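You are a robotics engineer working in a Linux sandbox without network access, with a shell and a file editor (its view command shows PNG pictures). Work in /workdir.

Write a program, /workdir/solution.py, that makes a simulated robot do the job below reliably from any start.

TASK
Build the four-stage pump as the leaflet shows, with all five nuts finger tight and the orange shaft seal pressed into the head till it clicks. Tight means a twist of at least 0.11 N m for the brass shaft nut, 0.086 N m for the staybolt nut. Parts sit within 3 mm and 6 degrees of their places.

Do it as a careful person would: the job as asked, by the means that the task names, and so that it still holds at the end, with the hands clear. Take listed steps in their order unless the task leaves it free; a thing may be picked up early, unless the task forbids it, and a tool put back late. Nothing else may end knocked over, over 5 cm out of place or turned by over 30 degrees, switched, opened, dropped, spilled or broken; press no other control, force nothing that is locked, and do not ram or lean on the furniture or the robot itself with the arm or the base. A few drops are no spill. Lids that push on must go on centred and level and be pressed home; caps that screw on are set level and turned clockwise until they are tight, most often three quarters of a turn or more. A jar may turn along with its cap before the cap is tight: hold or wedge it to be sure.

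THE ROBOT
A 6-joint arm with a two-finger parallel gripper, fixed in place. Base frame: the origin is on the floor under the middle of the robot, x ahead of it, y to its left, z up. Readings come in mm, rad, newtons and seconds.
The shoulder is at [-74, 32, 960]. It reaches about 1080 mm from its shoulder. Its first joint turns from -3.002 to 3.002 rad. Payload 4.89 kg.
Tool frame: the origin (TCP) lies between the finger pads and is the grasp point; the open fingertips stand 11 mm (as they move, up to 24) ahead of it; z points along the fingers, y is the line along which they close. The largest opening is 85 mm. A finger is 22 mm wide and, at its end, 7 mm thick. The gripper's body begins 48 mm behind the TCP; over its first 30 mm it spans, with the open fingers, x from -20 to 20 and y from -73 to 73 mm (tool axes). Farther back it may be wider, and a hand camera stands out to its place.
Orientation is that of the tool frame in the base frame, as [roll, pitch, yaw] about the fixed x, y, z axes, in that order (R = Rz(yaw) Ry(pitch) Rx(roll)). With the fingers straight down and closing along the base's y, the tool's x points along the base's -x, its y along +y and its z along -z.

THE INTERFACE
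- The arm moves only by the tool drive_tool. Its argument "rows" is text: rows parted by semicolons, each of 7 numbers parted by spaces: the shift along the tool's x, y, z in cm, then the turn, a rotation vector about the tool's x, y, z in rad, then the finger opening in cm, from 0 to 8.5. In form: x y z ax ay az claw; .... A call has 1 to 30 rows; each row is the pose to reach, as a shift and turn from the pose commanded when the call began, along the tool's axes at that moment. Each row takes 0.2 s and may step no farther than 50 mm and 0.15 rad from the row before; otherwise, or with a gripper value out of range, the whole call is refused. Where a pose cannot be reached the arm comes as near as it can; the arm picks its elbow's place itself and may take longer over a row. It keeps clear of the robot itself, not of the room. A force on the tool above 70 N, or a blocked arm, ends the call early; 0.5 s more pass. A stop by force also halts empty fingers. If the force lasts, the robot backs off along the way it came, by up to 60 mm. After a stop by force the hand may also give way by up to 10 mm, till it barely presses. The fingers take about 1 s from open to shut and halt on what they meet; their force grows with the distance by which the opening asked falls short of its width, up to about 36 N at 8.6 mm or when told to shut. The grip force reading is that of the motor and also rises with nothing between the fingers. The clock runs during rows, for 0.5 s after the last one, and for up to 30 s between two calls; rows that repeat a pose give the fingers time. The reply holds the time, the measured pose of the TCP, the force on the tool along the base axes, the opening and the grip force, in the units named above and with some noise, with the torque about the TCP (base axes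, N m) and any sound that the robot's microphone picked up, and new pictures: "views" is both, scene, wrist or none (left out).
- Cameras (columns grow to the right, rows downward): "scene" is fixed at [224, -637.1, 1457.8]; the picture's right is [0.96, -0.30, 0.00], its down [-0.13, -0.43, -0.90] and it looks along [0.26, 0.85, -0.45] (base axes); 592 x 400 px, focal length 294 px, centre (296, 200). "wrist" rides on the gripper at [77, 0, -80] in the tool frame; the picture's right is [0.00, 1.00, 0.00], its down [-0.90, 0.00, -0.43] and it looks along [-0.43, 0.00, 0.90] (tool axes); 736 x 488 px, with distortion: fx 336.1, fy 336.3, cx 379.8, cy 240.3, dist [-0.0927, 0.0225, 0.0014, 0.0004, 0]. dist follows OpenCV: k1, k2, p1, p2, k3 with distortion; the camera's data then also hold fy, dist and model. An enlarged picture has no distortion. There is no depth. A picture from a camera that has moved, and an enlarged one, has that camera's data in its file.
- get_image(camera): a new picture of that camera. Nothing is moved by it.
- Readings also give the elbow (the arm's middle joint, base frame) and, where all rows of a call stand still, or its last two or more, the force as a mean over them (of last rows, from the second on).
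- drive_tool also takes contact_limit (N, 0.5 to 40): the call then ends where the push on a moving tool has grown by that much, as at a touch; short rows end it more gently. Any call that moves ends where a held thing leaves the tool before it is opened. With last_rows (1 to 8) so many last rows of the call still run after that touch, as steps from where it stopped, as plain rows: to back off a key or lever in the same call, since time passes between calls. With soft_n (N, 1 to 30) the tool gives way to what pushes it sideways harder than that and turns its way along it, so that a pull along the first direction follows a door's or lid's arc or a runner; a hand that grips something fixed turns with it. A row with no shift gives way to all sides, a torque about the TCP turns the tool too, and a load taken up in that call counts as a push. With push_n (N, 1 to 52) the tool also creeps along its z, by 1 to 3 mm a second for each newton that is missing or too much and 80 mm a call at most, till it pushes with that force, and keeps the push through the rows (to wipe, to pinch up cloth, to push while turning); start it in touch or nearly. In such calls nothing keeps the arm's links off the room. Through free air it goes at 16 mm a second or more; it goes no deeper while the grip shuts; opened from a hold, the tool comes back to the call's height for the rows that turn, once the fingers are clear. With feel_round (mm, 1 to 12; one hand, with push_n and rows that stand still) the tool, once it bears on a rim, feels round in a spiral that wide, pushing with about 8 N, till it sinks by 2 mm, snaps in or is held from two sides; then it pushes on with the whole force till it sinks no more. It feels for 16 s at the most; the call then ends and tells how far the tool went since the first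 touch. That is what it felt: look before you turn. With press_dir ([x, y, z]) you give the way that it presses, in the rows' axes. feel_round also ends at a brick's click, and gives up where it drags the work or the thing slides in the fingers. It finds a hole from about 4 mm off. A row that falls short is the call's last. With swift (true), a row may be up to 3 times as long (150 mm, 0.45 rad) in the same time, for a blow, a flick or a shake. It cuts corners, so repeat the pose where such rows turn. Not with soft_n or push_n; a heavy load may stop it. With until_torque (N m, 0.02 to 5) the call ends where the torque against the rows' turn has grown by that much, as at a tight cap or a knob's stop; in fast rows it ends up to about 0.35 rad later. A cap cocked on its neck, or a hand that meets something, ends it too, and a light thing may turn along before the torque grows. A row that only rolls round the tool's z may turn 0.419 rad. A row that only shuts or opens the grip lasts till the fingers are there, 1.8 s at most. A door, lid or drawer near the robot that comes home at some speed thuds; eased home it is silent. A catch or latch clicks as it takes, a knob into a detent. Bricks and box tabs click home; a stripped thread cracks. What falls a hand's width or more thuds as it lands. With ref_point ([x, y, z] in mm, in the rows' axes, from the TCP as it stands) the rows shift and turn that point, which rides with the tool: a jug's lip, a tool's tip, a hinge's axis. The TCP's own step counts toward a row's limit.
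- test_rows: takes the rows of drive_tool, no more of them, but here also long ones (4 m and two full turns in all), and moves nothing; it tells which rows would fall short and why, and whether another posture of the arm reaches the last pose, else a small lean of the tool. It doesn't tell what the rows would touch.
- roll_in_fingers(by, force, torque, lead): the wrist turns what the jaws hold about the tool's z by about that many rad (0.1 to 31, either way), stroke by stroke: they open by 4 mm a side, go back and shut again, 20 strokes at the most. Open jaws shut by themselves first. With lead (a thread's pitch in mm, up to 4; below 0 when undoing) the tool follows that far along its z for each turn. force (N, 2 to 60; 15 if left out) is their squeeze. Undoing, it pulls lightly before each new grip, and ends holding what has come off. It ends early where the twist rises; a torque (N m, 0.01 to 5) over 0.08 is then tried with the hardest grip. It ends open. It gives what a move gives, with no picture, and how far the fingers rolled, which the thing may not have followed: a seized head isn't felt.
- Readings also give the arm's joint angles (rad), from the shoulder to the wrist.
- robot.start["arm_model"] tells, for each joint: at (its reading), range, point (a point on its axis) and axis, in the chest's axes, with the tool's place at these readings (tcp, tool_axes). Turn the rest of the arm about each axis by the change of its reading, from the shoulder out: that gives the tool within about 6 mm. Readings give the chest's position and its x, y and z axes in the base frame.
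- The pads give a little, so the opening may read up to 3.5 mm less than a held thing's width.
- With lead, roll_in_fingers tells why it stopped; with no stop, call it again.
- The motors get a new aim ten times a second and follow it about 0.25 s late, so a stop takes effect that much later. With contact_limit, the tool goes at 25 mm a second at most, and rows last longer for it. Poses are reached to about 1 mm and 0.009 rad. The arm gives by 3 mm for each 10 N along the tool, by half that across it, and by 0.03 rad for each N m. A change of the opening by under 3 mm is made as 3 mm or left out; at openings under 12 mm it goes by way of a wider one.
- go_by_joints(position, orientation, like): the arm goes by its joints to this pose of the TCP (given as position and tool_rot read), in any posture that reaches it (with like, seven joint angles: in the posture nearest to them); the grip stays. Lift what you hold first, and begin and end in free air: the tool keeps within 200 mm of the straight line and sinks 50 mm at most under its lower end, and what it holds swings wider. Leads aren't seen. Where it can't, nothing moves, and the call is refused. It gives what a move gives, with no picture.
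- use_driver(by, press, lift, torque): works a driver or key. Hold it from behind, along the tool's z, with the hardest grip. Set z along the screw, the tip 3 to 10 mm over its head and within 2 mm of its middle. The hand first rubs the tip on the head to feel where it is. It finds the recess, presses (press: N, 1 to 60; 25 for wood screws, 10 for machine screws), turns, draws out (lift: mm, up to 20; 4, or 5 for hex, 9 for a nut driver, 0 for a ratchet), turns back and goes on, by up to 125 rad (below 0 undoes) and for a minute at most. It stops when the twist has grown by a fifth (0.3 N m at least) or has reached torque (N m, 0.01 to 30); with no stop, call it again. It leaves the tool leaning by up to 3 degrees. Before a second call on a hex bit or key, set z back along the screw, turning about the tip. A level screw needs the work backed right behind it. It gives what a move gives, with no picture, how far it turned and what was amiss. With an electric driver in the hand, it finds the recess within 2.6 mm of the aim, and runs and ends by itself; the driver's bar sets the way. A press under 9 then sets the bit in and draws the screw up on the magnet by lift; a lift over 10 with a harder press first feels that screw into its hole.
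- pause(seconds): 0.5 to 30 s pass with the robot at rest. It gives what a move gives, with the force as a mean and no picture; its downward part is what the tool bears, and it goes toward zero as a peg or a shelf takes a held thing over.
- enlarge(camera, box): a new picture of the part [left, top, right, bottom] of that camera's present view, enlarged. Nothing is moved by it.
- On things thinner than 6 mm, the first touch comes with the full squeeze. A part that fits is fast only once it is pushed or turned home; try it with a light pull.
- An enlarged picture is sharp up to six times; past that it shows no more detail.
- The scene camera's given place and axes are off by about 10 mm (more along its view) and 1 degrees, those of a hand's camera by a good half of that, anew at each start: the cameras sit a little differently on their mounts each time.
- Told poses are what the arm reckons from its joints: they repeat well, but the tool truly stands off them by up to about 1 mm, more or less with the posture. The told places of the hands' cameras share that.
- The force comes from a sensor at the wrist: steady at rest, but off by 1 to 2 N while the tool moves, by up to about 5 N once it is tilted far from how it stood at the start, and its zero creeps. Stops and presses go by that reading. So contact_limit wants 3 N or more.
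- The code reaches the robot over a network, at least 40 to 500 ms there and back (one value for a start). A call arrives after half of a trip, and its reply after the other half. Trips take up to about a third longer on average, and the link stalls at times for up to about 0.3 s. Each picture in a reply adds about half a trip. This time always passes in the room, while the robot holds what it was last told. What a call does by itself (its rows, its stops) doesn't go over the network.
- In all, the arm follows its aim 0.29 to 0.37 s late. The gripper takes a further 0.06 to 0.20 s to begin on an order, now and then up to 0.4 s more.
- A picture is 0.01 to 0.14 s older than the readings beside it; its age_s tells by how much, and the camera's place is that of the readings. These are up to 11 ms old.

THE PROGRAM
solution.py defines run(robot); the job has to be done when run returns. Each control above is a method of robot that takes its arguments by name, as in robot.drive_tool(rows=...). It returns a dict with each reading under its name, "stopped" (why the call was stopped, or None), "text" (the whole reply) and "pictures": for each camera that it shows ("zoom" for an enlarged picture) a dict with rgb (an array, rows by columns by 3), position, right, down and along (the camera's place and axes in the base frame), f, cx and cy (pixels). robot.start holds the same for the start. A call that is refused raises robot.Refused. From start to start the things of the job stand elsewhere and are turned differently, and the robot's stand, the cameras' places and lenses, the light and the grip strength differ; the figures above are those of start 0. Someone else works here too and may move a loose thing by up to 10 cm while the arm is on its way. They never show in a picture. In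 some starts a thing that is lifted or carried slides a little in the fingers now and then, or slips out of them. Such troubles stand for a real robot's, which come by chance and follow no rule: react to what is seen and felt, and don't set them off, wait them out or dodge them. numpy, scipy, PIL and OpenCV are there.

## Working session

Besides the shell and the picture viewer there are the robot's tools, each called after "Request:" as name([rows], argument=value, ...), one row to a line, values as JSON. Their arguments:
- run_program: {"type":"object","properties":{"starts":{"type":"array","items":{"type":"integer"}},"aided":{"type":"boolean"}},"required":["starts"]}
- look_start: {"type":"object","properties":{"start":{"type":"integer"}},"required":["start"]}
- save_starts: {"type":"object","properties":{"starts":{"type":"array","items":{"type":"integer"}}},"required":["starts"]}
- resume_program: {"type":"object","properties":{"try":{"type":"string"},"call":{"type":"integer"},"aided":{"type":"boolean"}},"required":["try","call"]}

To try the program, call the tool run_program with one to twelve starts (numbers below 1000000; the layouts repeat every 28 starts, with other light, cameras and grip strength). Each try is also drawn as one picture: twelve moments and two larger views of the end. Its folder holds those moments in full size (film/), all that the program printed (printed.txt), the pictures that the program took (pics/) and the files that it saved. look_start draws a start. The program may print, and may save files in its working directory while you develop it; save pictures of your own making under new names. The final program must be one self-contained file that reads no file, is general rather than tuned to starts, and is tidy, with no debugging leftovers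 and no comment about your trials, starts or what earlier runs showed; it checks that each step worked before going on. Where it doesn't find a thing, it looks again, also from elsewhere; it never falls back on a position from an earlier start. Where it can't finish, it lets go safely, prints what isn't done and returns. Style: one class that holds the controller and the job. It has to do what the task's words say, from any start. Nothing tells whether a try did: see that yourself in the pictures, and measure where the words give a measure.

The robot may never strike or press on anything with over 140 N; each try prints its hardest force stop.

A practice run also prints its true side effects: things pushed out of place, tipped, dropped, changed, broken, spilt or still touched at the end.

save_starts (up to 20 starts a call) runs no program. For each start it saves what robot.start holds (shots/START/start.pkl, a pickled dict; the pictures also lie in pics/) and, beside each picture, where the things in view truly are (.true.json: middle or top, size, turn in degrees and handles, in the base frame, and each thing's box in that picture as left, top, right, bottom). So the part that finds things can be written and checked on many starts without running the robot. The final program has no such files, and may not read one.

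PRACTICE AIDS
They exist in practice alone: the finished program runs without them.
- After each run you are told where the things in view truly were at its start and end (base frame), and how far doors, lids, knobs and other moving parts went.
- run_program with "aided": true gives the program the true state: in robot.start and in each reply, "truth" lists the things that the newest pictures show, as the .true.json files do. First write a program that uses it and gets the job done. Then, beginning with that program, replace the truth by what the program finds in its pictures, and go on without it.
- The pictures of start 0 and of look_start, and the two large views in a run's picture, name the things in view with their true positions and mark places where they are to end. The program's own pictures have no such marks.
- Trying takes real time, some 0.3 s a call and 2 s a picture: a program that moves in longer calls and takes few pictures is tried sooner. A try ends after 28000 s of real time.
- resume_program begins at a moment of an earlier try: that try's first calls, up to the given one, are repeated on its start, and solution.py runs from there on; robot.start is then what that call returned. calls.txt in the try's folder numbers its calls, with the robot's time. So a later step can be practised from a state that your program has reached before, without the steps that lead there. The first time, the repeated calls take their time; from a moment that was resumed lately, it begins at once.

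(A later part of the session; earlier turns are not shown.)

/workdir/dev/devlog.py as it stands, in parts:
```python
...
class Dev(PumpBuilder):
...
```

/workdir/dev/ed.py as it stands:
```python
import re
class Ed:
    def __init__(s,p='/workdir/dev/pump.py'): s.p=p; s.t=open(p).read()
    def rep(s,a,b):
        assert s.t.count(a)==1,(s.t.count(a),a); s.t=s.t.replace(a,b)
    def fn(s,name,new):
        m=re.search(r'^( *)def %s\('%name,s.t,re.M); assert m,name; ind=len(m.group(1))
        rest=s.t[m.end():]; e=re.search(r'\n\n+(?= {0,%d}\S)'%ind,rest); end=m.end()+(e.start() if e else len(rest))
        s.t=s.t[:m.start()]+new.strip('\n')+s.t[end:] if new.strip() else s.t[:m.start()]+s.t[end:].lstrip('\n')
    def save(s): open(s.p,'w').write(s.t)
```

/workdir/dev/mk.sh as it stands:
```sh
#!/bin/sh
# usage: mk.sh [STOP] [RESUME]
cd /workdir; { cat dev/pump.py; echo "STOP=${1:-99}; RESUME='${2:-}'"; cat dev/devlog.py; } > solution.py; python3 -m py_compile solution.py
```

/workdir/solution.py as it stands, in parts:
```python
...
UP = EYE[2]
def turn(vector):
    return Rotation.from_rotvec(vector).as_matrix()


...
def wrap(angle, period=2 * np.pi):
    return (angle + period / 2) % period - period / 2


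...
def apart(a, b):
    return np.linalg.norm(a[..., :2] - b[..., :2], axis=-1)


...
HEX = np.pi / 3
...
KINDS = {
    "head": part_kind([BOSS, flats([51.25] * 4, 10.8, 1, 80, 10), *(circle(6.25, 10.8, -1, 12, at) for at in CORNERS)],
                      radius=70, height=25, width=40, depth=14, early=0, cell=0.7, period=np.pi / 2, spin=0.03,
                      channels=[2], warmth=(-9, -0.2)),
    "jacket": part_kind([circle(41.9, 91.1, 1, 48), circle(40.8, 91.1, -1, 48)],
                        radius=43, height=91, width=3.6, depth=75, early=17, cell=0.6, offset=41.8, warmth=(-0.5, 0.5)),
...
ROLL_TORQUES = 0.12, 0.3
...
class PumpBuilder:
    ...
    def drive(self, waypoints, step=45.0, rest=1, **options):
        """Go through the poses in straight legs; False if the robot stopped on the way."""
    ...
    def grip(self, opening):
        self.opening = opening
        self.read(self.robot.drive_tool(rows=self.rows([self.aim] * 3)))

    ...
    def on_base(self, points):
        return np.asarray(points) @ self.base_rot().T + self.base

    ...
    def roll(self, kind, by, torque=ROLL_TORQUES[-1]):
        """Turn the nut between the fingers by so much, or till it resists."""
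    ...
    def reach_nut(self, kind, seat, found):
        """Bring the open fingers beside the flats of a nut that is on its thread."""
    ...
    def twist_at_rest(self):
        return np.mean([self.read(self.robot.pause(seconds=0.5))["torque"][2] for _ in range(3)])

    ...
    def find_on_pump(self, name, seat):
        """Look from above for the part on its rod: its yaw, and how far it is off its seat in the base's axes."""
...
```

Request:
run_program(starts=[71,75,77,84,89,91], aided=true)

```text
start 71: the program ran to its end; ended at 880 s after 375 calls; force stops 0; side effects: none; picture: runs/045_start71/film.png
truly, at the start (base frame, mm): stage chamber middle [458.0, 764.0, 753.0], turned 79.0 degrees; stage impeller middle [618.0, 793.0, 746.0], turned 139.0 degrees; spacer sleeve middle [479.0, 400.0, 745.0], turned -79.0 degrees; stage chamber middle [411.0, 896.0, 753.0], turned -78.0 degrees; stage impeller middle [409.0, 457.0, 746.0], turned 170.0 degrees; spacer sleeve middle [319.0, 543.0, 745.0], turned 137.0 degrees; stage chamber middle [281.0, 622.0, 753.0], turned 71.0 degrees; stage impeller middle [632.0, 317.0, 746.0], turned 18.0 degrees; spacer sleeve middle [90.0, 837.0, 745.0], turned 80.0 degrees; stage chamber middle [195.0, 746.0, 753.0], turned 75.0 degrees; stage impeller middle [629.0, 446.0, 746.0], turned -44.0 degrees; outer jacket middle [235.0, 937.0, 786.0], turned 70.0 degrees; pump head middle [686.0, 560.0, 752.0], turned -59.0 degrees; brass shaft nut middle [340.0, 681.0, 745.0], turned 95.0 degrees; orange shaft seal middle [546.0, 512.0, 745.0], turned -27.0 degrees; staybolt nut middle [784.0, 249.0, 745.0], turned 15.0 degrees
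truly, at the end (base frame, mm): stage chamber middle [471.0, 611.0, 840.0], turned 74.0 degrees; stage impeller middle [470.0, 612.0, 862.0], turned 129.0 degrees; stage chamber middle [471.0, 611.0, 862.0], turned -63.0 degrees; stage chamber middle [470.0, 612.0, 796.0], turned 55.0 degrees; stage chamber middle [470.0, 612.0, 818.0], turned 49.0 degrees; outer jacket middle [235.0, 937.0, 786.0], turned 70.0 degrees; pump head middle [686.0, 560.0, 752.0], turned -59.0 degrees; brass shaft nut middle [470.0, 612.0, 873.0], turned 67.0 degrees; orange shaft seal middle [546.0, 512.0, 745.0], turned -27.0 degrees; staybolt nut middle [784.0, 249.0, 745.0], turned 15.0 degrees; staybolt nut middle [816.0, 503.0, 745.0], turned 103.0 degrees; staybolt nut middle [492.0, 342.0, 745.0], turned -96.0 degrees; staybolt nut middle [897.0, 578.0, 745.0], turned -121.0 degrees; leaflet middle [769.0, 872.0, 873.0], turned -40.0 degrees
796cha(1, 0, '') 796imp(1, 0, 29) 818cha(1, 0, '') 818imp(1, 0, 28) 840cha(1, 0, '') 840imp(1, 0, 25) 851sle(1, 0, '') 862cha(1, 0, '') 862imp(1, 0, 24) 873nut(1, 0, '')
Stopped: checked. Not done: jacket, head, staybolt nut, staybolt nut, staybolt nut, staybolt nut, seal.
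['10:the grip missed the impeller'] 6:28 1:25

start 75: the program ran to its end; ended at 792 s after 371 calls; force stops 0; side effects: none; picture: runs/045_start75/film.png
truly, at the start (base frame, mm): stage chamber middle [794.0, -545.0, 753.0], turned -102.0 degrees; stage impeller middle [387.0, -483.0, 746.0], turned -146.0 degrees; spacer sleeve middle [670.0, -309.0, 745.0], turned -138.0 degrees; stage chamber middle [930.0, -423.0, 753.0], turned 112.0 degrees; stage impeller middle [465.0, -419.0, 746.0], turned 4.0 degrees; spacer sleeve middle [650.0, -218.0, 745.0], turned -16.0 degrees; stage chamber middle [689.0, -453.0, 753.0], turned 114.0 degrees; stage impeller middle [309.0, -848.0, 746.0], turned 116.0 degrees; spacer sleeve middle [709.0, -184.0, 745.0], turned -116.0 degrees; stage chamber middle [570.0, -367.0, 753.0], turned -35.0 degrees; stage impeller middle [298.0, -616.0, 746.0], turned -51.0 degrees; outer jacket middle [975.0, -223.0, 786.0], turned -144.0 degrees; pump head middle [649.0, -668.0, 752.0], turned 64.0 degrees; orange shaft seal middle [482.0, -759.0, 745.0], turned -106.0 degrees; staybolt nut middle [448.0, -603.0, 745.0], turned -83.0 degrees; staybolt nut middle [407.0, -739.0, 745.0], turned -146.0 degrees
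truly, at the end (base frame, mm): stage chamber middle [541.0, -541.0, 840.0], turned -86.0 degrees; stage chamber middle [542.0, -541.0, 862.0], turned 106.0 degrees; stage chamber middle [541.0, -541.0, 818.0], turned 120.0 degrees; stage impeller middle [541.0, -541.0, 862.0], turned 159.0 degrees; stage chamber middle [541.0, -541.0, 796.0], turned -49.0 degrees; outer jacket middle [975.0, -223.0, 786.0], turned -144.0 degrees; pump head middle [649.0, -668.0, 752.0], turned 64.0 degrees; brass shaft nut middle [541.0, -541.0, 873.0], turned -143.0 degrees; orange shaft seal middle [482.0, -759.0, 745.0], turned -106.0 degrees; staybolt nut middle [407.0, -739.0, 745.0], turned -146.0 degrees; staybolt nut middle [148.0, -743.0, 745.0], turned -150.0 degrees; staybolt nut middle [317.0, -696.0, 745.0], turned -125.0 degrees; leaflet middle [796.0, -801.0, 873.0], turned -138.0 degrees
796cha(1, 0, '') 796imp(1, 0, 29) 818cha(1, 0, '') 818imp(1, 0, 28) 840cha(1, 0, '') 840imp(1, 0, 26) 862cha(1, 0, '') 862imp(1, 0, 24) 873nut(1, 0, '')
Stopped: checked. Not done: jacket, head, staybolt nut, staybolt nut, staybolt nut, staybolt nut, seal.
['0:the grip missed the chamber'] 5:22 2:19

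start 77: the program ran to its end; ended at 805 s after 363 calls; force stops 0; side effects: none; picture: runs/045_start77/film.png
truly, at the start (base frame, mm): stage chamber middle [592.0, 58.0, 753.0], turned 129.0 degrees; stage impeller middle [548.0, -262.0, 746.0], turned 47.0 degrees; spacer sleeve middle [755.0, 21.0, 745.0], turned 25.0 degrees; stage chamber middle [626.0, 172.0, 753.0], turned -85.0 degrees; stage impeller middle [678.0, -577.0, 746.0], turned -170.0 degrees; spacer sleeve middle [338.0, -90.0, 745.0], turned -3.0 degrees; stage chamber middle [469.0, 103.0, 753.0], turned 87.0 degrees; stage impeller middle [647.0, -97.0, 746.0], turned 143.0 degrees; spacer sleeve middle [815.0, 194.0, 745.0], turned 162.0 degrees; stage chamber middle [359.0, 114.0, 753.0], turned 137.0 degrees; stage impeller middle [406.0, -561.0, 746.0], turned -25.0 degrees; outer jacket middle [539.0, 402.0, 786.0], turned 101.0 degrees; pump head middle [678.0, -271.0, 752.0], turned 140.0 degrees; brass shaft nut middle [546.0, 315.0, 745.0], turned 1.0 degrees; orange shaft seal middle [346.0, -139.0, 745.0], turned -125.0 degrees; staybolt nut middle [423.0, -426.0, 745.0], turned 147.0 degrees
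truly, at the end (base frame, mm): stage chamber middle [515.0, -100.0, 818.0], turned 132.0 degrees; stage chamber middle [515.0, -100.0, 796.0], turned -79.0 degrees; stage impeller middle [515.0, -100.0, 862.0], turned -96.0 degrees; stage chamber middle [515.0, -100.0, 840.0], turned 86.0 degrees; stage chamber middle [515.0, -100.0, 862.0], turned 137.0 degrees; outer jacket middle [539.0, 402.0, 786.0], turned 101.0 degrees; pump head middle [678.0, -271.0, 752.0], turned 140.0 degrees; brass shaft nut middle [515.0, -100.0, 873.0], turned -99.0 degrees; orange shaft seal middle [346.0, -139.0, 745.0], turned -125.0 degrees; staybolt nut middle [423.0, -426.0, 745.0], turned 147.0 degrees; staybolt nut middle [443.0, -336.0, 745.0], turned -65.0 degrees; staybolt nut middle [671.0, -379.0, 745.0], turned 105.0 degrees; staybolt nut middle [624.0, -379.0, 745.0], turned -55.0 degrees; leaflet middle [910.0, -51.0, 873.0], turned -87.0 degrees
796cha(1, 0, '') 796imp(1, 0, 29) 818cha(1, 0, '') 818imp(1, 0, 27) 840cha(1, 0, '') 840imp(1, 0, 27) 862cha(1, 0, '') 862imp(1, 0, 24) 873nut(1, 0, '')
Stopped: checked. Not done: jacket, head, staybolt nut, staybolt nut, staybolt nut, staybolt nut, seal.
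['2:the sleeve caught on its way down', '3:the grip missed the chamber'] 7:33 1:25

start 84: the program ran to its end; ended at 788 s after 361 calls; force stops 0; side effects: none; picture: runs/045_start84/film.png
truly, at the start (base frame, mm): stage chamber middle [346.0, 728.0, 753.0], turned 143.0 degrees; stage impeller middle [879.0, 433.0, 746.0], turned -80.0 degrees; spacer sleeve middle [275.0, 799.0, 745.0], turned 145.0 degrees; stage chamber middle [539.0, 805.0, 753.0], turned 57.0 degrees; stage impeller middle [793.0, 496.0, 746.0], turned -73.0 degrees; spacer sleeve middle [299.0, 537.0, 745.0], turned 77.0 degrees; stage chamber middle [138.0, 725.0, 753.0], turned 52.0 degrees; stage impeller middle [440.0, 461.0, 746.0], turned 36.0 degrees; spacer sleeve middle [231.0, 891.0, 745.0], turned 140.0 degrees; stage chamber middle [63.0, 870.0, 753.0], turned -169.0 degrees; stage impeller middle [547.0, 427.0, 746.0], turned -161.0 degrees; outer jacket middle [393.0, 950.0, 786.0], turned 44.0 degrees; pump head middle [687.0, 632.0, 752.0], turned 104.0 degrees; brass shaft nut middle [287.0, 958.0, 745.0], turned 174.0 degrees; orange shaft seal middle [484.0, 736.0, 745.0], turned 68.0 degrees; staybolt nut middle [606.0, 539.0, 745.0], turned -163.0 degrees
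truly, at the end (base frame, mm): stage chamber middle [470.0, 612.0, 818.0], turned 129.0 degrees; stage impeller middle [470.0, 612.0, 862.0], turned -51.0 degrees; stage chamber middle [470.0, 612.0, 862.0], turned 62.0 degrees; stage chamber middle [470.0, 612.0, 796.0], turned 34.0 degrees; stage chamber middle [470.0, 612.0, 840.0], turned 157.0 degrees; outer jacket middle [393.0, 950.0, 786.0], turned 44.0 degrees; pump head middle [687.0, 632.0, 752.0], turned 104.0 degrees; brass shaft nut middle [470.0, 612.0, 873.0], turned 127.0 degrees; orange shaft seal middle [484.0, 736.0, 745.0], turned 68.0 degrees; staybolt nut middle [606.0, 539.0, 745.0], turned -163.0 degrees; staybolt nut middle [686.0, 452.0, 745.0], turned -73.0 degrees; staybolt nut middle [509.0, 510.0, 745.0], turned -118.0 degrees; staybolt nut middle [554.0, 281.0, 745.0], turned -87.0 degrees; leaflet middle [777.0, 841.0, 873.0], turned -47.0 degrees
796cha(1, 0, '') 796imp(1, 0, 29) 818cha(1, 0, '') 818imp(1, 0, 27) 840cha(1, 0, '') 840imp(1, 0, 26) 862cha(1, 0, '') 862imp(1, 0, 24) 873nut(1, 0, '')
Stopped: checked. Not done: jacket, head, staybolt nut, staybolt nut, staybolt nut, staybolt nut, seal.
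[] 6:25 1:27

start 89: the program ran to its end; ended at 799 s after 367 calls; force stops 0; side effects: none; picture: runs/045_start89/film.png
truly, at the start (base frame, mm): stage chamber middle [383.0, 485.0, 753.0], turned 89.0 degrees; stage impeller middle [495.0, 366.0, 746.0], turned 52.0 degrees; stage chamber middle [523.0, 815.0, 753.0], turned -133.0 degrees; stage impeller middle [998.0, 247.0, 746.0], turned 53.0 degrees; stage chamber middle [476.0, 662.0, 753.0], turned 134.0 degrees; stage impeller middle [903.0, 340.0, 746.0], turned -130.0 degrees; stage chamber middle [662.0, 653.0, 753.0], turned -167.0 degrees; stage impeller middle [692.0, 456.0, 746.0], turned 133.0 degrees; outer jacket middle [343.0, 852.0, 786.0], turned -103.0 degrees; pump head middle [832.0, 477.0, 752.0], turned 64.0 degrees; brass shaft nut middle [468.0, 869.0, 745.0], turned -19.0 degrees; orange shaft seal middle [862.0, 180.0, 745.0], turned -88.0 degrees; staybolt nut middle [864.0, 247.0, 745.0], turned -165.0 degrees; staybolt nut middle [713.0, 560.0, 745.0], turned 152.0 degrees; staybolt nut middle [729.0, 298.0, 745.0], turned 71.0 degrees; staybolt nut middle [632.0, 336.0, 745.0], turned -139.0 degrees
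truly, at the end (base frame, mm): stage chamber middle [576.0, 506.0, 796.0], turned 89.0 degrees; stage chamber middle [576.0, 506.0, 862.0], turned -129.0 degrees; stage impeller middle [576.0, 506.0, 862.0], turned 69.0 degrees; stage chamber middle [576.0, 506.0, 818.0], turned 130.0 degrees; stage chamber middle [576.0, 506.0, 840.0], turned -163.0 degrees; outer jacket middle [343.0, 852.0, 786.0], turned -103.0 degrees; pump head middle [832.0, 477.0, 752.0], turned 64.0 degrees; brass shaft nut middle [576.0, 506.0, 873.0], turned -53.0 degrees; orange shaft seal middle [862.0, 180.0, 745.0], turned -88.0 degrees; staybolt nut middle [864.0, 247.0, 745.0], turned -165.0 degrees; staybolt nut middle [713.0, 560.0, 745.0], turned 152.0 degrees; staybolt nut middle [729.0, 298.0, 745.0], turned 71.0 degrees; staybolt nut middle [632.0, 336.0, 745.0], turned -139.0 degrees; leaflet middle [753.0, 859.0, 873.0], turned -47.0 degrees
796cha(0, 0, '') 796imp(0, 0, 30) 818cha(0, 0, '') 818imp(0, 0, 28) 840cha(0, 0, '') 840imp(0, 0, 26) 862cha(0, 0, '') 862imp(0, 0, 24) 873nut(0, 0, '')
Stopped: checked. Not done: jacket, head, staybolt nut, staybolt nut, staybolt nut, staybolt nut, seal.
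[] 7:24 1:25

start 91: the program ran to its end; ended at 795 s after 393 calls; force stops 0; side effects: none; picture: runs/045_start91/film.png
truly, at the start (base frame, mm): stage chamber middle [618.0, -370.0, 753.0], turned 173.0 degrees; stage impeller middle [279.0, -326.0, 746.0], turned 159.0 degrees; spacer sleeve middle [303.0, -494.0, 745.0], turned 157.0 degrees; stage chamber middle [548.0, -112.0, 753.0], turned -109.0 degrees; stage impeller middle [387.0, -551.0, 746.0], turned -43.0 degrees; spacer sleeve middle [279.0, -120.0, 745.0], turned 2.0 degrees; stage chamber middle [502.0, -241.0, 753.0], turned 13.0 degrees; stage impeller middle [296.0, -231.0, 746.0], turned 151.0 degrees; spacer sleeve middle [533.0, -328.0, 745.0], turned -99.0 degrees; stage chamber middle [370.0, -118.0, 753.0], turned -72.0 degrees; stage impeller middle [487.0, -696.0, 746.0], turned -16.0 degrees; outer jacket middle [475.0, 10.0, 786.0], turned 173.0 degrees; pump head middle [553.0, -543.0, 752.0], turned 52.0 degrees; brass shaft nut middle [610.0, 54.0, 745.0], turned -88.0 degrees; orange shaft seal middle [256.0, -486.0, 745.0], turned -177.0 degrees; staybolt nut middle [524.0, -796.0, 745.0], turned 35.0 degrees
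truly, at the end (base frame, mm): stage chamber middle [415.0, -400.0, 796.0], turned -157.0 degrees; stage chamber middle [415.0, -400.0, 840.0], turned -79.0 degrees; stage chamber middle [415.0, -400.0, 818.0], turned 52.0 degrees; stage impeller middle [415.0, -400.0, 862.0], turned -156.0 degrees; stage chamber middle [415.0, -400.0, 862.0], turned -32.0 degrees; pump head middle [553.0, -543.0, 752.0], turned 52.0 degrees; brass shaft nut middle [415.0, -400.0, 873.0], turned -97.0 degrees; orange shaft seal middle [256.0, -486.0, 745.0], turned -177.0 degrees; staybolt nut middle [524.0, -796.0, 745.0], turned 35.0 degrees; staybolt nut middle [338.0, -794.0, 745.0], turned 16.0 degrees; staybolt nut middle [246.0, -614.0, 745.0], turned -82.0 degrees; staybolt nut middle [336.0, -647.0, 745.0], turned 3.0 degrees; leaflet middle [804.0, -402.0, 873.0], turned -97.0 degrees
796cha(1, 0, '') 796imp(1, 0, -30) 818cha(1, 0, '') 818imp(1, 0, -30) 840cha(1, 0, '') 840imp(1, 0, 26) 862cha(1, 0, '') 862imp(1, 0, 24) 873nut(1, 0, '')
Stopped: checked. Not done: jacket, head, staybolt nut, staybolt nut, staybolt nut, staybolt nut, seal.
['0:the grip missed the chamber'] 6:31 1:19
```

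```bash
cd /workdir && cp dev/final_044.py solution.py && cmp solution.py dev/pump.py
```

```text
(no output)
```

```bash
cd /workdir && cmp solution.py dev/final_044.py && echo "solution.py is the final build"; for d in runs/036_start*; do echo == $d; cut -c1-260 $d/printed.txt | tail -7; done; grep -E "roll_|PROVE" runs/045_start84/log.txt | sed -e "s/'lead': 1.75, //" -e 's/\[[^]]*\] F \[[^]]*\]//' | cut -c1-170; grep -A0 "ONPUMP.*impeller" runs/045_start84/log.txt | cut -c1-150
```

```text
solution.py is the final build
== runs/036_start13
roll 3.00 False [('imp', 818.0, 29), ('imp', 796.0, -30), ('imp', 862.0, -29), ('imp', 840.0, -29), ('nut', 884.0, 173.0)]
roll 32.18 False [('imp', 818.0, 29), ('imp', 796.0, -30), ('imp', 862.0, -29), ('imp', 840.0, -29), ('nut', 875.0, 128.0)]
roll 5.29 True [('imp', 818.0, 29), ('imp', 796.0, -30), ('imp', 862.0, -30), ('imp', 840.0, -30), ('nut', 873.0, 159.0)]
roll 0.00 True [('imp', 818.0, 29), ('imp', 796.0, -30), ('imp', 862.0, -30), ('imp', 840.0, -30), ('nut', 873.0, 155.0)]
CHECK shaft nut [[('imp', 818.0, 29), ('imp', 796.0, -30), ('imp', 862.0, -30), ('imp', 840.0, -30), ('nut', 873.0, 155.0)], 0.18, 0.22, 0.26, 0.3] [('imp', 818.0, 28), ('imp', 796.0, -30), ('imp', 862.0, 28), ('imp', 840.0, 29), ('nut', 873.0, 152.0)] grip 39
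Stopped: checked. Not done: jacket, head, staybolt nut, staybolt nut, staybolt nut, staybolt nut, seal.
[]
== runs/036_start15
roll 3.00 False [('imp', 862.0, 30), ('imp', 796.0, 30), ('imp', 818.0, 30), ('imp', 840.0, 30), ('nut', 883.0, -67.0)]
roll 32.18 False [('imp', 862.0, 30), ('imp', 796.0, 30), ('imp', 818.0, 30), ('imp', 840.0, 30), ('nut', 874.0, -111.0)]
roll 2.27 True [('imp', 862.0, 29), ('imp', 796.0, 30), ('imp', 818.0, 30), ('imp', 840.0, 30), ('nut', 873.0, 72.0)]
roll 0.02 True [('imp', 862.0, 30), ('imp', 796.0, 30), ('imp', 818.0, 30), ('imp', 840.0, 30), ('nut', 873.0, 68.0)]
CHECK shaft nut [[('imp', 862.0, 30), ('imp', 796.0, 30), ('imp', 818.0, 30), ('imp', 840.0, 30), ('nut', 873.0, 68.0)], 0.05, 0.17, 0.15, 0.26] [('imp', 862.0, 28), ('imp', 796.0, 30), ('imp', 818.0, 30), ('imp', 840.0, 29), ('nut', 873.0, 66.0)] grip 42.1
Stopped: checked. Not done: jacket, head, staybolt nut, staybolt nut, staybolt nut, staybolt nut, seal.
['10:the impeller slipped out of the fingers', '10:the impeller slipped out of the fingers']
== runs/036_start21
roll 3.00 False [('imp', 818.0, 30), ('imp', 862.0, 28), ('imp', 796.0, 30), ('imp', 840.0, 30), ('nut', 883.0, 129.0)]
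roll 31.59 False [('imp', 818.0, 30), ('imp', 862.0, 28), ('imp', 796.0, 30), ('imp', 840.0, 30), ('nut', 874.0, 119.0)]
roll 3.49 True [('imp', 818.0, 30), ('imp', 862.0, 27), ('imp', 796.0, 30), ('imp', 840.0, 29), ('nut', 873.0, -94.0)]
roll 0.00 True [('imp', 818.0, 30), ('imp', 862.0, 27), ('imp', 796.0, 30), ('imp', 840.0, 29), ('nut', 873.0, -95.0)]
CHECK shaft nut [[('imp', 818.0, 30), ('imp', 862.0, 27), ('imp', 796.0, 30), ('imp', 840.0, 29), ('nut', 873.0, -95.0)], 0.2, 0.2, 0.21, 0.26] [('imp', 818.0, 29), ('imp', 862.0, 24), ('imp', 796.0, 30), ('imp', 840.0, 27), ('nut', 873.0, -98.0)] grip 35.8
Stopped: checked. Not done: jacket, head, staybolt nut, staybolt nut, staybolt nut, staybolt nut, seal.
[]
== runs/036_start22
roll 3.00 False [('imp', 796.0, 30), ('imp', 862.0, 28), ('imp', 840.0, 30), ('imp', 818.0, 30), ('nut', 883.0, -6.0)]
roll 32.18 False [('imp', 796.0, 30), ('imp', 862.0, 28), ('imp', 840.0, 30), ('imp', 818.0, 30), ('nut', 874.0, -51.0)]
roll 2.29 True [('imp', 796.0, 30), ('imp', 862.0, 28), ('imp', 840.0, 30), ('imp', 818.0, 30), ('nut', 873.0, 132.0)]
roll 0.02 True [('imp', 796.0, 30), ('imp', 862.0, 27), ('imp', 840.0, 29), ('imp', 818.0, 30), ('nut', 873.0, 131.0)]
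CHECK shaft nut [[('imp', 796.0, 30), ('imp', 862.0, 27), ('imp', 840.0, 29), ('imp', 818.0, 30), ('nut', 873.0, 131.0)], 0.14, 0.15, 0.21, 0.22] [('imp', 796.0, 29), ('imp', 862.0, 25), ('imp', 840.0, 28), ('imp', 818.0, 29), ('nut', 873.0, 128.0)] grip 32.4
Stopped: checked. Not done: jacket, head, staybolt nut, staybolt nut, staybolt nut, staybolt nut, seal.
['0:nudge']
== runs/036_start4
roll 3.00 False [('imp', 862.0, -29), ('imp', 840.0, -30), ('imp', 796.0, -30), ('imp', 818.0, 28), ('nut', 883.0, -67.0)]
roll 32.18 False [('imp', 862.0, -29), ('imp', 840.0, -30), ('imp', 796.0, -30), ('imp', 818.0, 28), ('nut', 874.0, -111.0)]
roll 2.25 True [('imp', 862.0, -29), ('imp', 840.0, -30), ('imp', 796.0, -30), ('imp', 818.0, 28), ('nut', 873.0, 73.0)]
roll 0.00 True [('imp', 862.0, -29), ('imp', 840.0, -29), ('imp', 796.0, -30), ('imp', 818.0, 28), ('nut', 873.0, 69.0)]
CHECK shaft nut [[('imp', 862.0, -29), ('imp', 840.0, -29), ('imp', 796.0, -30), ('imp', 818.0, 28), ('nut', 873.0, 69.0)], 0.04, 0.12, 0.15, 0.19] [('imp', 862.0, 29), ('imp', 840.0, 29), ('imp', 796.0, -30), ('imp', 818.0, 28), ('nut', 873.0, 67.0)] grip 43.
Stopped: checked. Not done: jacket, head, staybolt nut, staybolt nut, staybolt nut, staybolt nut, seal.
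['5:the grip missed the sleeve', '6:the chamber slipped out of the fingers', '9:the chamber caught on its way down']
== runs/036_start6
roll 3.00 False [('imp', 818.0, -30), ('imp', 840.0, 29), ('imp', 862.0, 27), ('imp', 796.0, -30), ('nut', 883.0, -7.0)]
roll 32.18 False [('imp', 818.0, -30), ('imp', 840.0, 29), ('imp', 862.0, 27), ('imp', 796.0, -30), ('nut', 874.0, -52.0)]
roll 3.16 True [('imp', 818.0, 29), ('imp', 840.0, 27), ('imp', 862.0, 26), ('imp', 796.0, -30), ('nut', 873.0, 112.0)]
roll 0.00 True [('imp', 818.0, 28), ('imp', 840.0, 27), ('imp', 862.0, 25), ('imp', 796.0, 29), ('nut', 873.0, 111.0)]
CHECK shaft nut [[('imp', 818.0, 28), ('imp', 840.0, 27), ('imp', 862.0, 25), ('imp', 796.0, 29), ('nut', 873.0, 111.0)], 0.11, 0.17, 0.21, 0.25] [('imp', 818.0, 28), ('imp', 840.0, 26), ('imp', 862.0, 24), ('imp', 796.0, 29), ('nut', 873.0, 109.0)] grip 28.8
Stopped: checked. Not done: jacket, head, staybolt nut, staybolt nut, staybolt nut, staybolt nut, seal.
[]
 278  496.3     roll_ {'by': 3, 'torque': 0.3}  w 29.3 fingers rolled: 3.002 | strokes: 3
 280  513.7     roll_ {'by': 31, 'torque': 0.3}  w 29.3 fingers rolled: 17.453 | strokes: 7
 281  577.6     roll_ {'by': 16.887072682667256, 'torque': 0.3}  w 29.3 fingers rolled: 15.708 | strokes: 6
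 282  639.1     roll_ {'by': 1.1790726826672557, 'torque': 0.3}  w 29.3 fingers rolled: 1.187 | strokes: 2
 291  673.7     roll_ {'by': 15, 'torque': 0.12}  w 29.3 fingers rolled: 0.332 | strokes: 2 | stopped: the twist at the wrist rose to the torque asked for
 298  694.6     roll_ {'by': 15, 'torque': 0.3}  w 29.3 fingers rolled: 0.157 | strokes: 2 | stopped: the twist at the wrist rose to the torque asked for
 335  752.0 PROVE 0.22 False [0.11 0.14 0.16 0.19 0.21 0.26]
 350  772.3 PROVE 0.16 True [0.27]
  94  155.7 ONPUMP [-0.13  0.07  0.08] yaw -15.7 [('impeller', [0.0, -0.0, 56.0], 0)]
--
 142  238.8 ONPUMP [0.04 0.22 0.09] yaw -16.6 [('impeller', [0.0, -0.0, 78.0], 0)]
--
 188  328.3 ONPUMP [0.17 0.06 0.22] yaw -15.7 [('impeller', [0.0, 1.0, 100.0], 0)]
--
 254  451.9 ONPUMP [-0.03  0.35  0.55] yaw -15.2 [('impeller', [0.0, 1.0, 122.0], 0)]
```

```bash
cd /workdir && grep -n -B3 "TIGHTEN" runs/045_start84/log.txt | cut -c1-120; cat > dev/chk4.py <<'E'

def _yaws(s):
    r=s.robot.get_image(camera='wrist'); T=r['truth']; T=T.get('things',[]) if isinstance(T,dict) else T
    T=sorted((t for t in T if apart(np.array(t['centre']),s.base)<8 and ('nut' in t['name'] or 'imp' in t['name'])),key=lambda t:t['centre'][2])
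    return ' '.join('%+d'%round(float(np.degrees(wrap(np.radians(t['yaw'])-s.yaw-HEX/2,HEX)))) if 'imp' in t['name'] else 'nut %d'%t['yaw'] for t in T)
def at_nut(s):
    seat=s.on_base((0,0,128)); s.reach_nut(KINDS['shaft nut'],seat,s.find_on_pump('shaft nut',seat))
def rolled(s,torque):
    at_nut(s); s.roll(KINDS['shaft nut'],15,torque); print('roll',torque,'%.2f'%s.reply['fingers rolled'],str(s.reply['stopped'])[:60],'|',_yaws(s))
def steps(s,seq,stop=9):
    at_nut(s); zero=s.twist_at_rest(); s.grip(0); out=['%d'%round(100*(s.twist_at_rest()-zero))]
    for a in seq:
        s.drive([(s.aim[0],turn(-a*UP)@s.aim[1])]); t=s.twist_at_rest()-zero; out.append('%d'%round(100*t))
        if t>stop: break
    w=s.reply['gripper_width']; s.grip(KINDS['shaft nut'].width+12); print('steps',seq[0],' '.join(out),'w',w,'|',_yaws(s))
def _install(s,name,seat):
    if name!='shaft nut': raise LookupError('checked')
Dev.install=_install
E
cat > dev/exp.py <<'E'
def _t(s,name):
    at_nut(s); print(_yaws(s))
    for tq in (0.12,0.3,0.4,0.5): rolled(s,tq)
    steps(s,[0.015]*6,0.16)
    steps(s,[0.03]*4,0.25)
    steps(s,[-0.03]*3)
    steps(s,[0.015]*6,0.14)
Dev.tighten=_t
E
sh dev/mk.sh 99 /workdir/runs/045_start84/state11.pkl && cat dev/chk4.py dev/exp.py >> solution.py && python3 -m py_compile solution.py
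```

```text
301- 284  661.4     drive  [451.7 594.3 955. ] F [-0.2, 0.6, 0.2] w 50.0 
302- 285  666.5 fit find_on_pump shaft nut 0.76 [470.1  611.71 867.09] d [0.24 0.46 1.03] turn [-0.06  0.09 20.41]
303- 285  666.5 ONPUMP [-0.16  0.5  -0.47] yaw 5.2 [('nut', [0.0, 1.0, 134.0], 0)]
304: 285  666.5 TIGHTEN
```

Request:
resume_program(try="045_start84", call=285, aided=true)

```text
start 84: the program ran to its end; ended at 874 s after 130 calls; force stops 0; side effects: none; picture: runs/046_start84/film.png
truly, at the start (base frame, mm): stage chamber middle [346.0, 728.0, 753.0], turned 143.0 degrees; stage impeller middle [879.0, 433.0, 746.0], turned -80.0 degrees; spacer sleeve middle [275.0, 799.0, 745.0], turned 145.0 degrees; stage chamber middle [539.0, 805.0, 753.0], turned 57.0 degrees; stage impeller middle [793.0, 496.0, 746.0], turned -73.0 degrees; spacer sleeve middle [299.0, 537.0, 745.0], turned 77.0 degrees; stage chamber middle [138.0, 725.0, 753.0], turned 52.0 degrees; stage impeller middle [440.0, 461.0, 746.0], turned 36.0 degrees; spacer sleeve middle [231.0, 891.0, 745.0], turned 140.0 degrees; stage chamber middle [63.0, 870.0, 753.0], turned -169.0 degrees; stage impeller middle [547.0, 427.0, 746.0], turned -161.0 degrees; outer jacket middle [393.0, 950.0, 786.0], turned 44.0 degrees; pump head middle [687.0, 632.0, 752.0], turned 104.0 degrees; brass shaft nut middle [287.0, 958.0, 745.0], turned 174.0 degrees; orange shaft seal middle [484.0, 736.0, 745.0], turned 68.0 degrees; staybolt nut middle [606.0, 539.0, 745.0], turned -163.0 degrees
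truly, at the end (base frame, mm): stage chamber middle [470.0, 612.0, 818.0], turned 129.0 degrees; stage impeller middle [470.0, 612.0, 862.0], turned -46.0 degrees; stage chamber middle [470.0, 612.0, 862.0], turned 62.0 degrees; stage chamber middle [470.0, 612.0, 796.0], turned 34.0 degrees; stage chamber middle [470.0, 612.0, 840.0], turned 157.0 degrees; outer jacket middle [393.0, 950.0, 786.0], turned 44.0 degrees; pump head middle [687.0, 632.0, 752.0], turned 104.0 degrees; brass shaft nut middle [470.0, 612.0, 873.0], turned 124.0 degrees; orange shaft seal middle [484.0, 736.0, 745.0], turned 68.0 degrees; staybolt nut middle [606.0, 539.0, 745.0], turned -163.0 degrees; staybolt nut middle [686.0, 452.0, 745.0], turned -73.0 degrees; staybolt nut middle [509.0, 510.0, 745.0], turned -118.0 degrees; leaflet middle [777.0, 841.0, 873.0], turned -47.0 degrees
+0 -1 -1 +0 nut -175
roll 0.12 0.33 the twist at the wrist rose to the torque asked for | +0 -1 -1 -1 nut 154
roll 0.3 0.16 the twist at the wrist rose to the torque asked for | +0 -1 -1 -1 nut 136
roll 0.4 0.02 the twist at the wrist rose to the torque asked for | +0 -1 -1 -1 nut 129
roll 0.5 1.08 the twist at the wrist rose to the torque asked for | +0 -2 -3 -4 nut 122
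steps 0.015 1 13 19 w 19.2 | +0 -2 -3 -4 nut 121
steps 0.03 4 25 w 19.2 | +0 -2 -3 -4 nut 121
steps -0.03 2 -7 -8 -8 w 19.2 | +0 -1 -1 -1 nut 125
steps 0.015 5 14 w 18.8 | +0 -1 -1 -1 nut 124
Stopped: checked. Not done: jacket, head, staybolt nut, staybolt nut, staybolt nut, staybolt nut, seal.
[]
```

```bash
cd /workdir && cp dev/final_044.py solution.py
```

```text
(no output)
```

```bash
cd /workdir && python3 - <<'E'
import sys; sys.path.insert(0,'dev')
from ed import Ed
e=Ed()
e.rep("""ROLL_TORQUES = 0.12, 0.3
PROOF_TWISTS = 0.22, 0.16, 0.16, 0.16, 0.15, 0.14, 0.13  # by round; a weak grip is pried open by the higher ones
""","""ROLL_TORQUES = 0.12, 0.3, 0.4  # by round; a rolled nut holds about half of this
PROOF_TWISTS = 0.17, 0.16, 0.16, 0.16, 0.15, 0.14, 0.13  # by round; a weak grip is pried open by the higher ones
FULL_TWIST = 0.22
""")
e.rep("torque=ROLL_TORQUES[-1]","torque=ROLL_TORQUES[1]")
e.rep("(twist if firm else PROOF_TWISTS[0])","(twist if firm else FULL_TWIST)")
e.save()
E
sed -n '/^def _yaws/,/^def at_nut/p' dev/chk4.py | head -n -1 > dev/exp.py && cat >> dev/exp.py <<'E'
_t0=Dev.tighten
def _t(s,name):
    before=_yaws(s) if name=='shaft nut' else None
    _t0(s,name)
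    if before: print('IMPELLERS',before,'->',_yaws(s))
Dev.tighten=_t
E
sh dev/mk.sh && cat dev/exp.py >> solution.py && python3 -m py_compile solution.py
```

```text
(no output)
```

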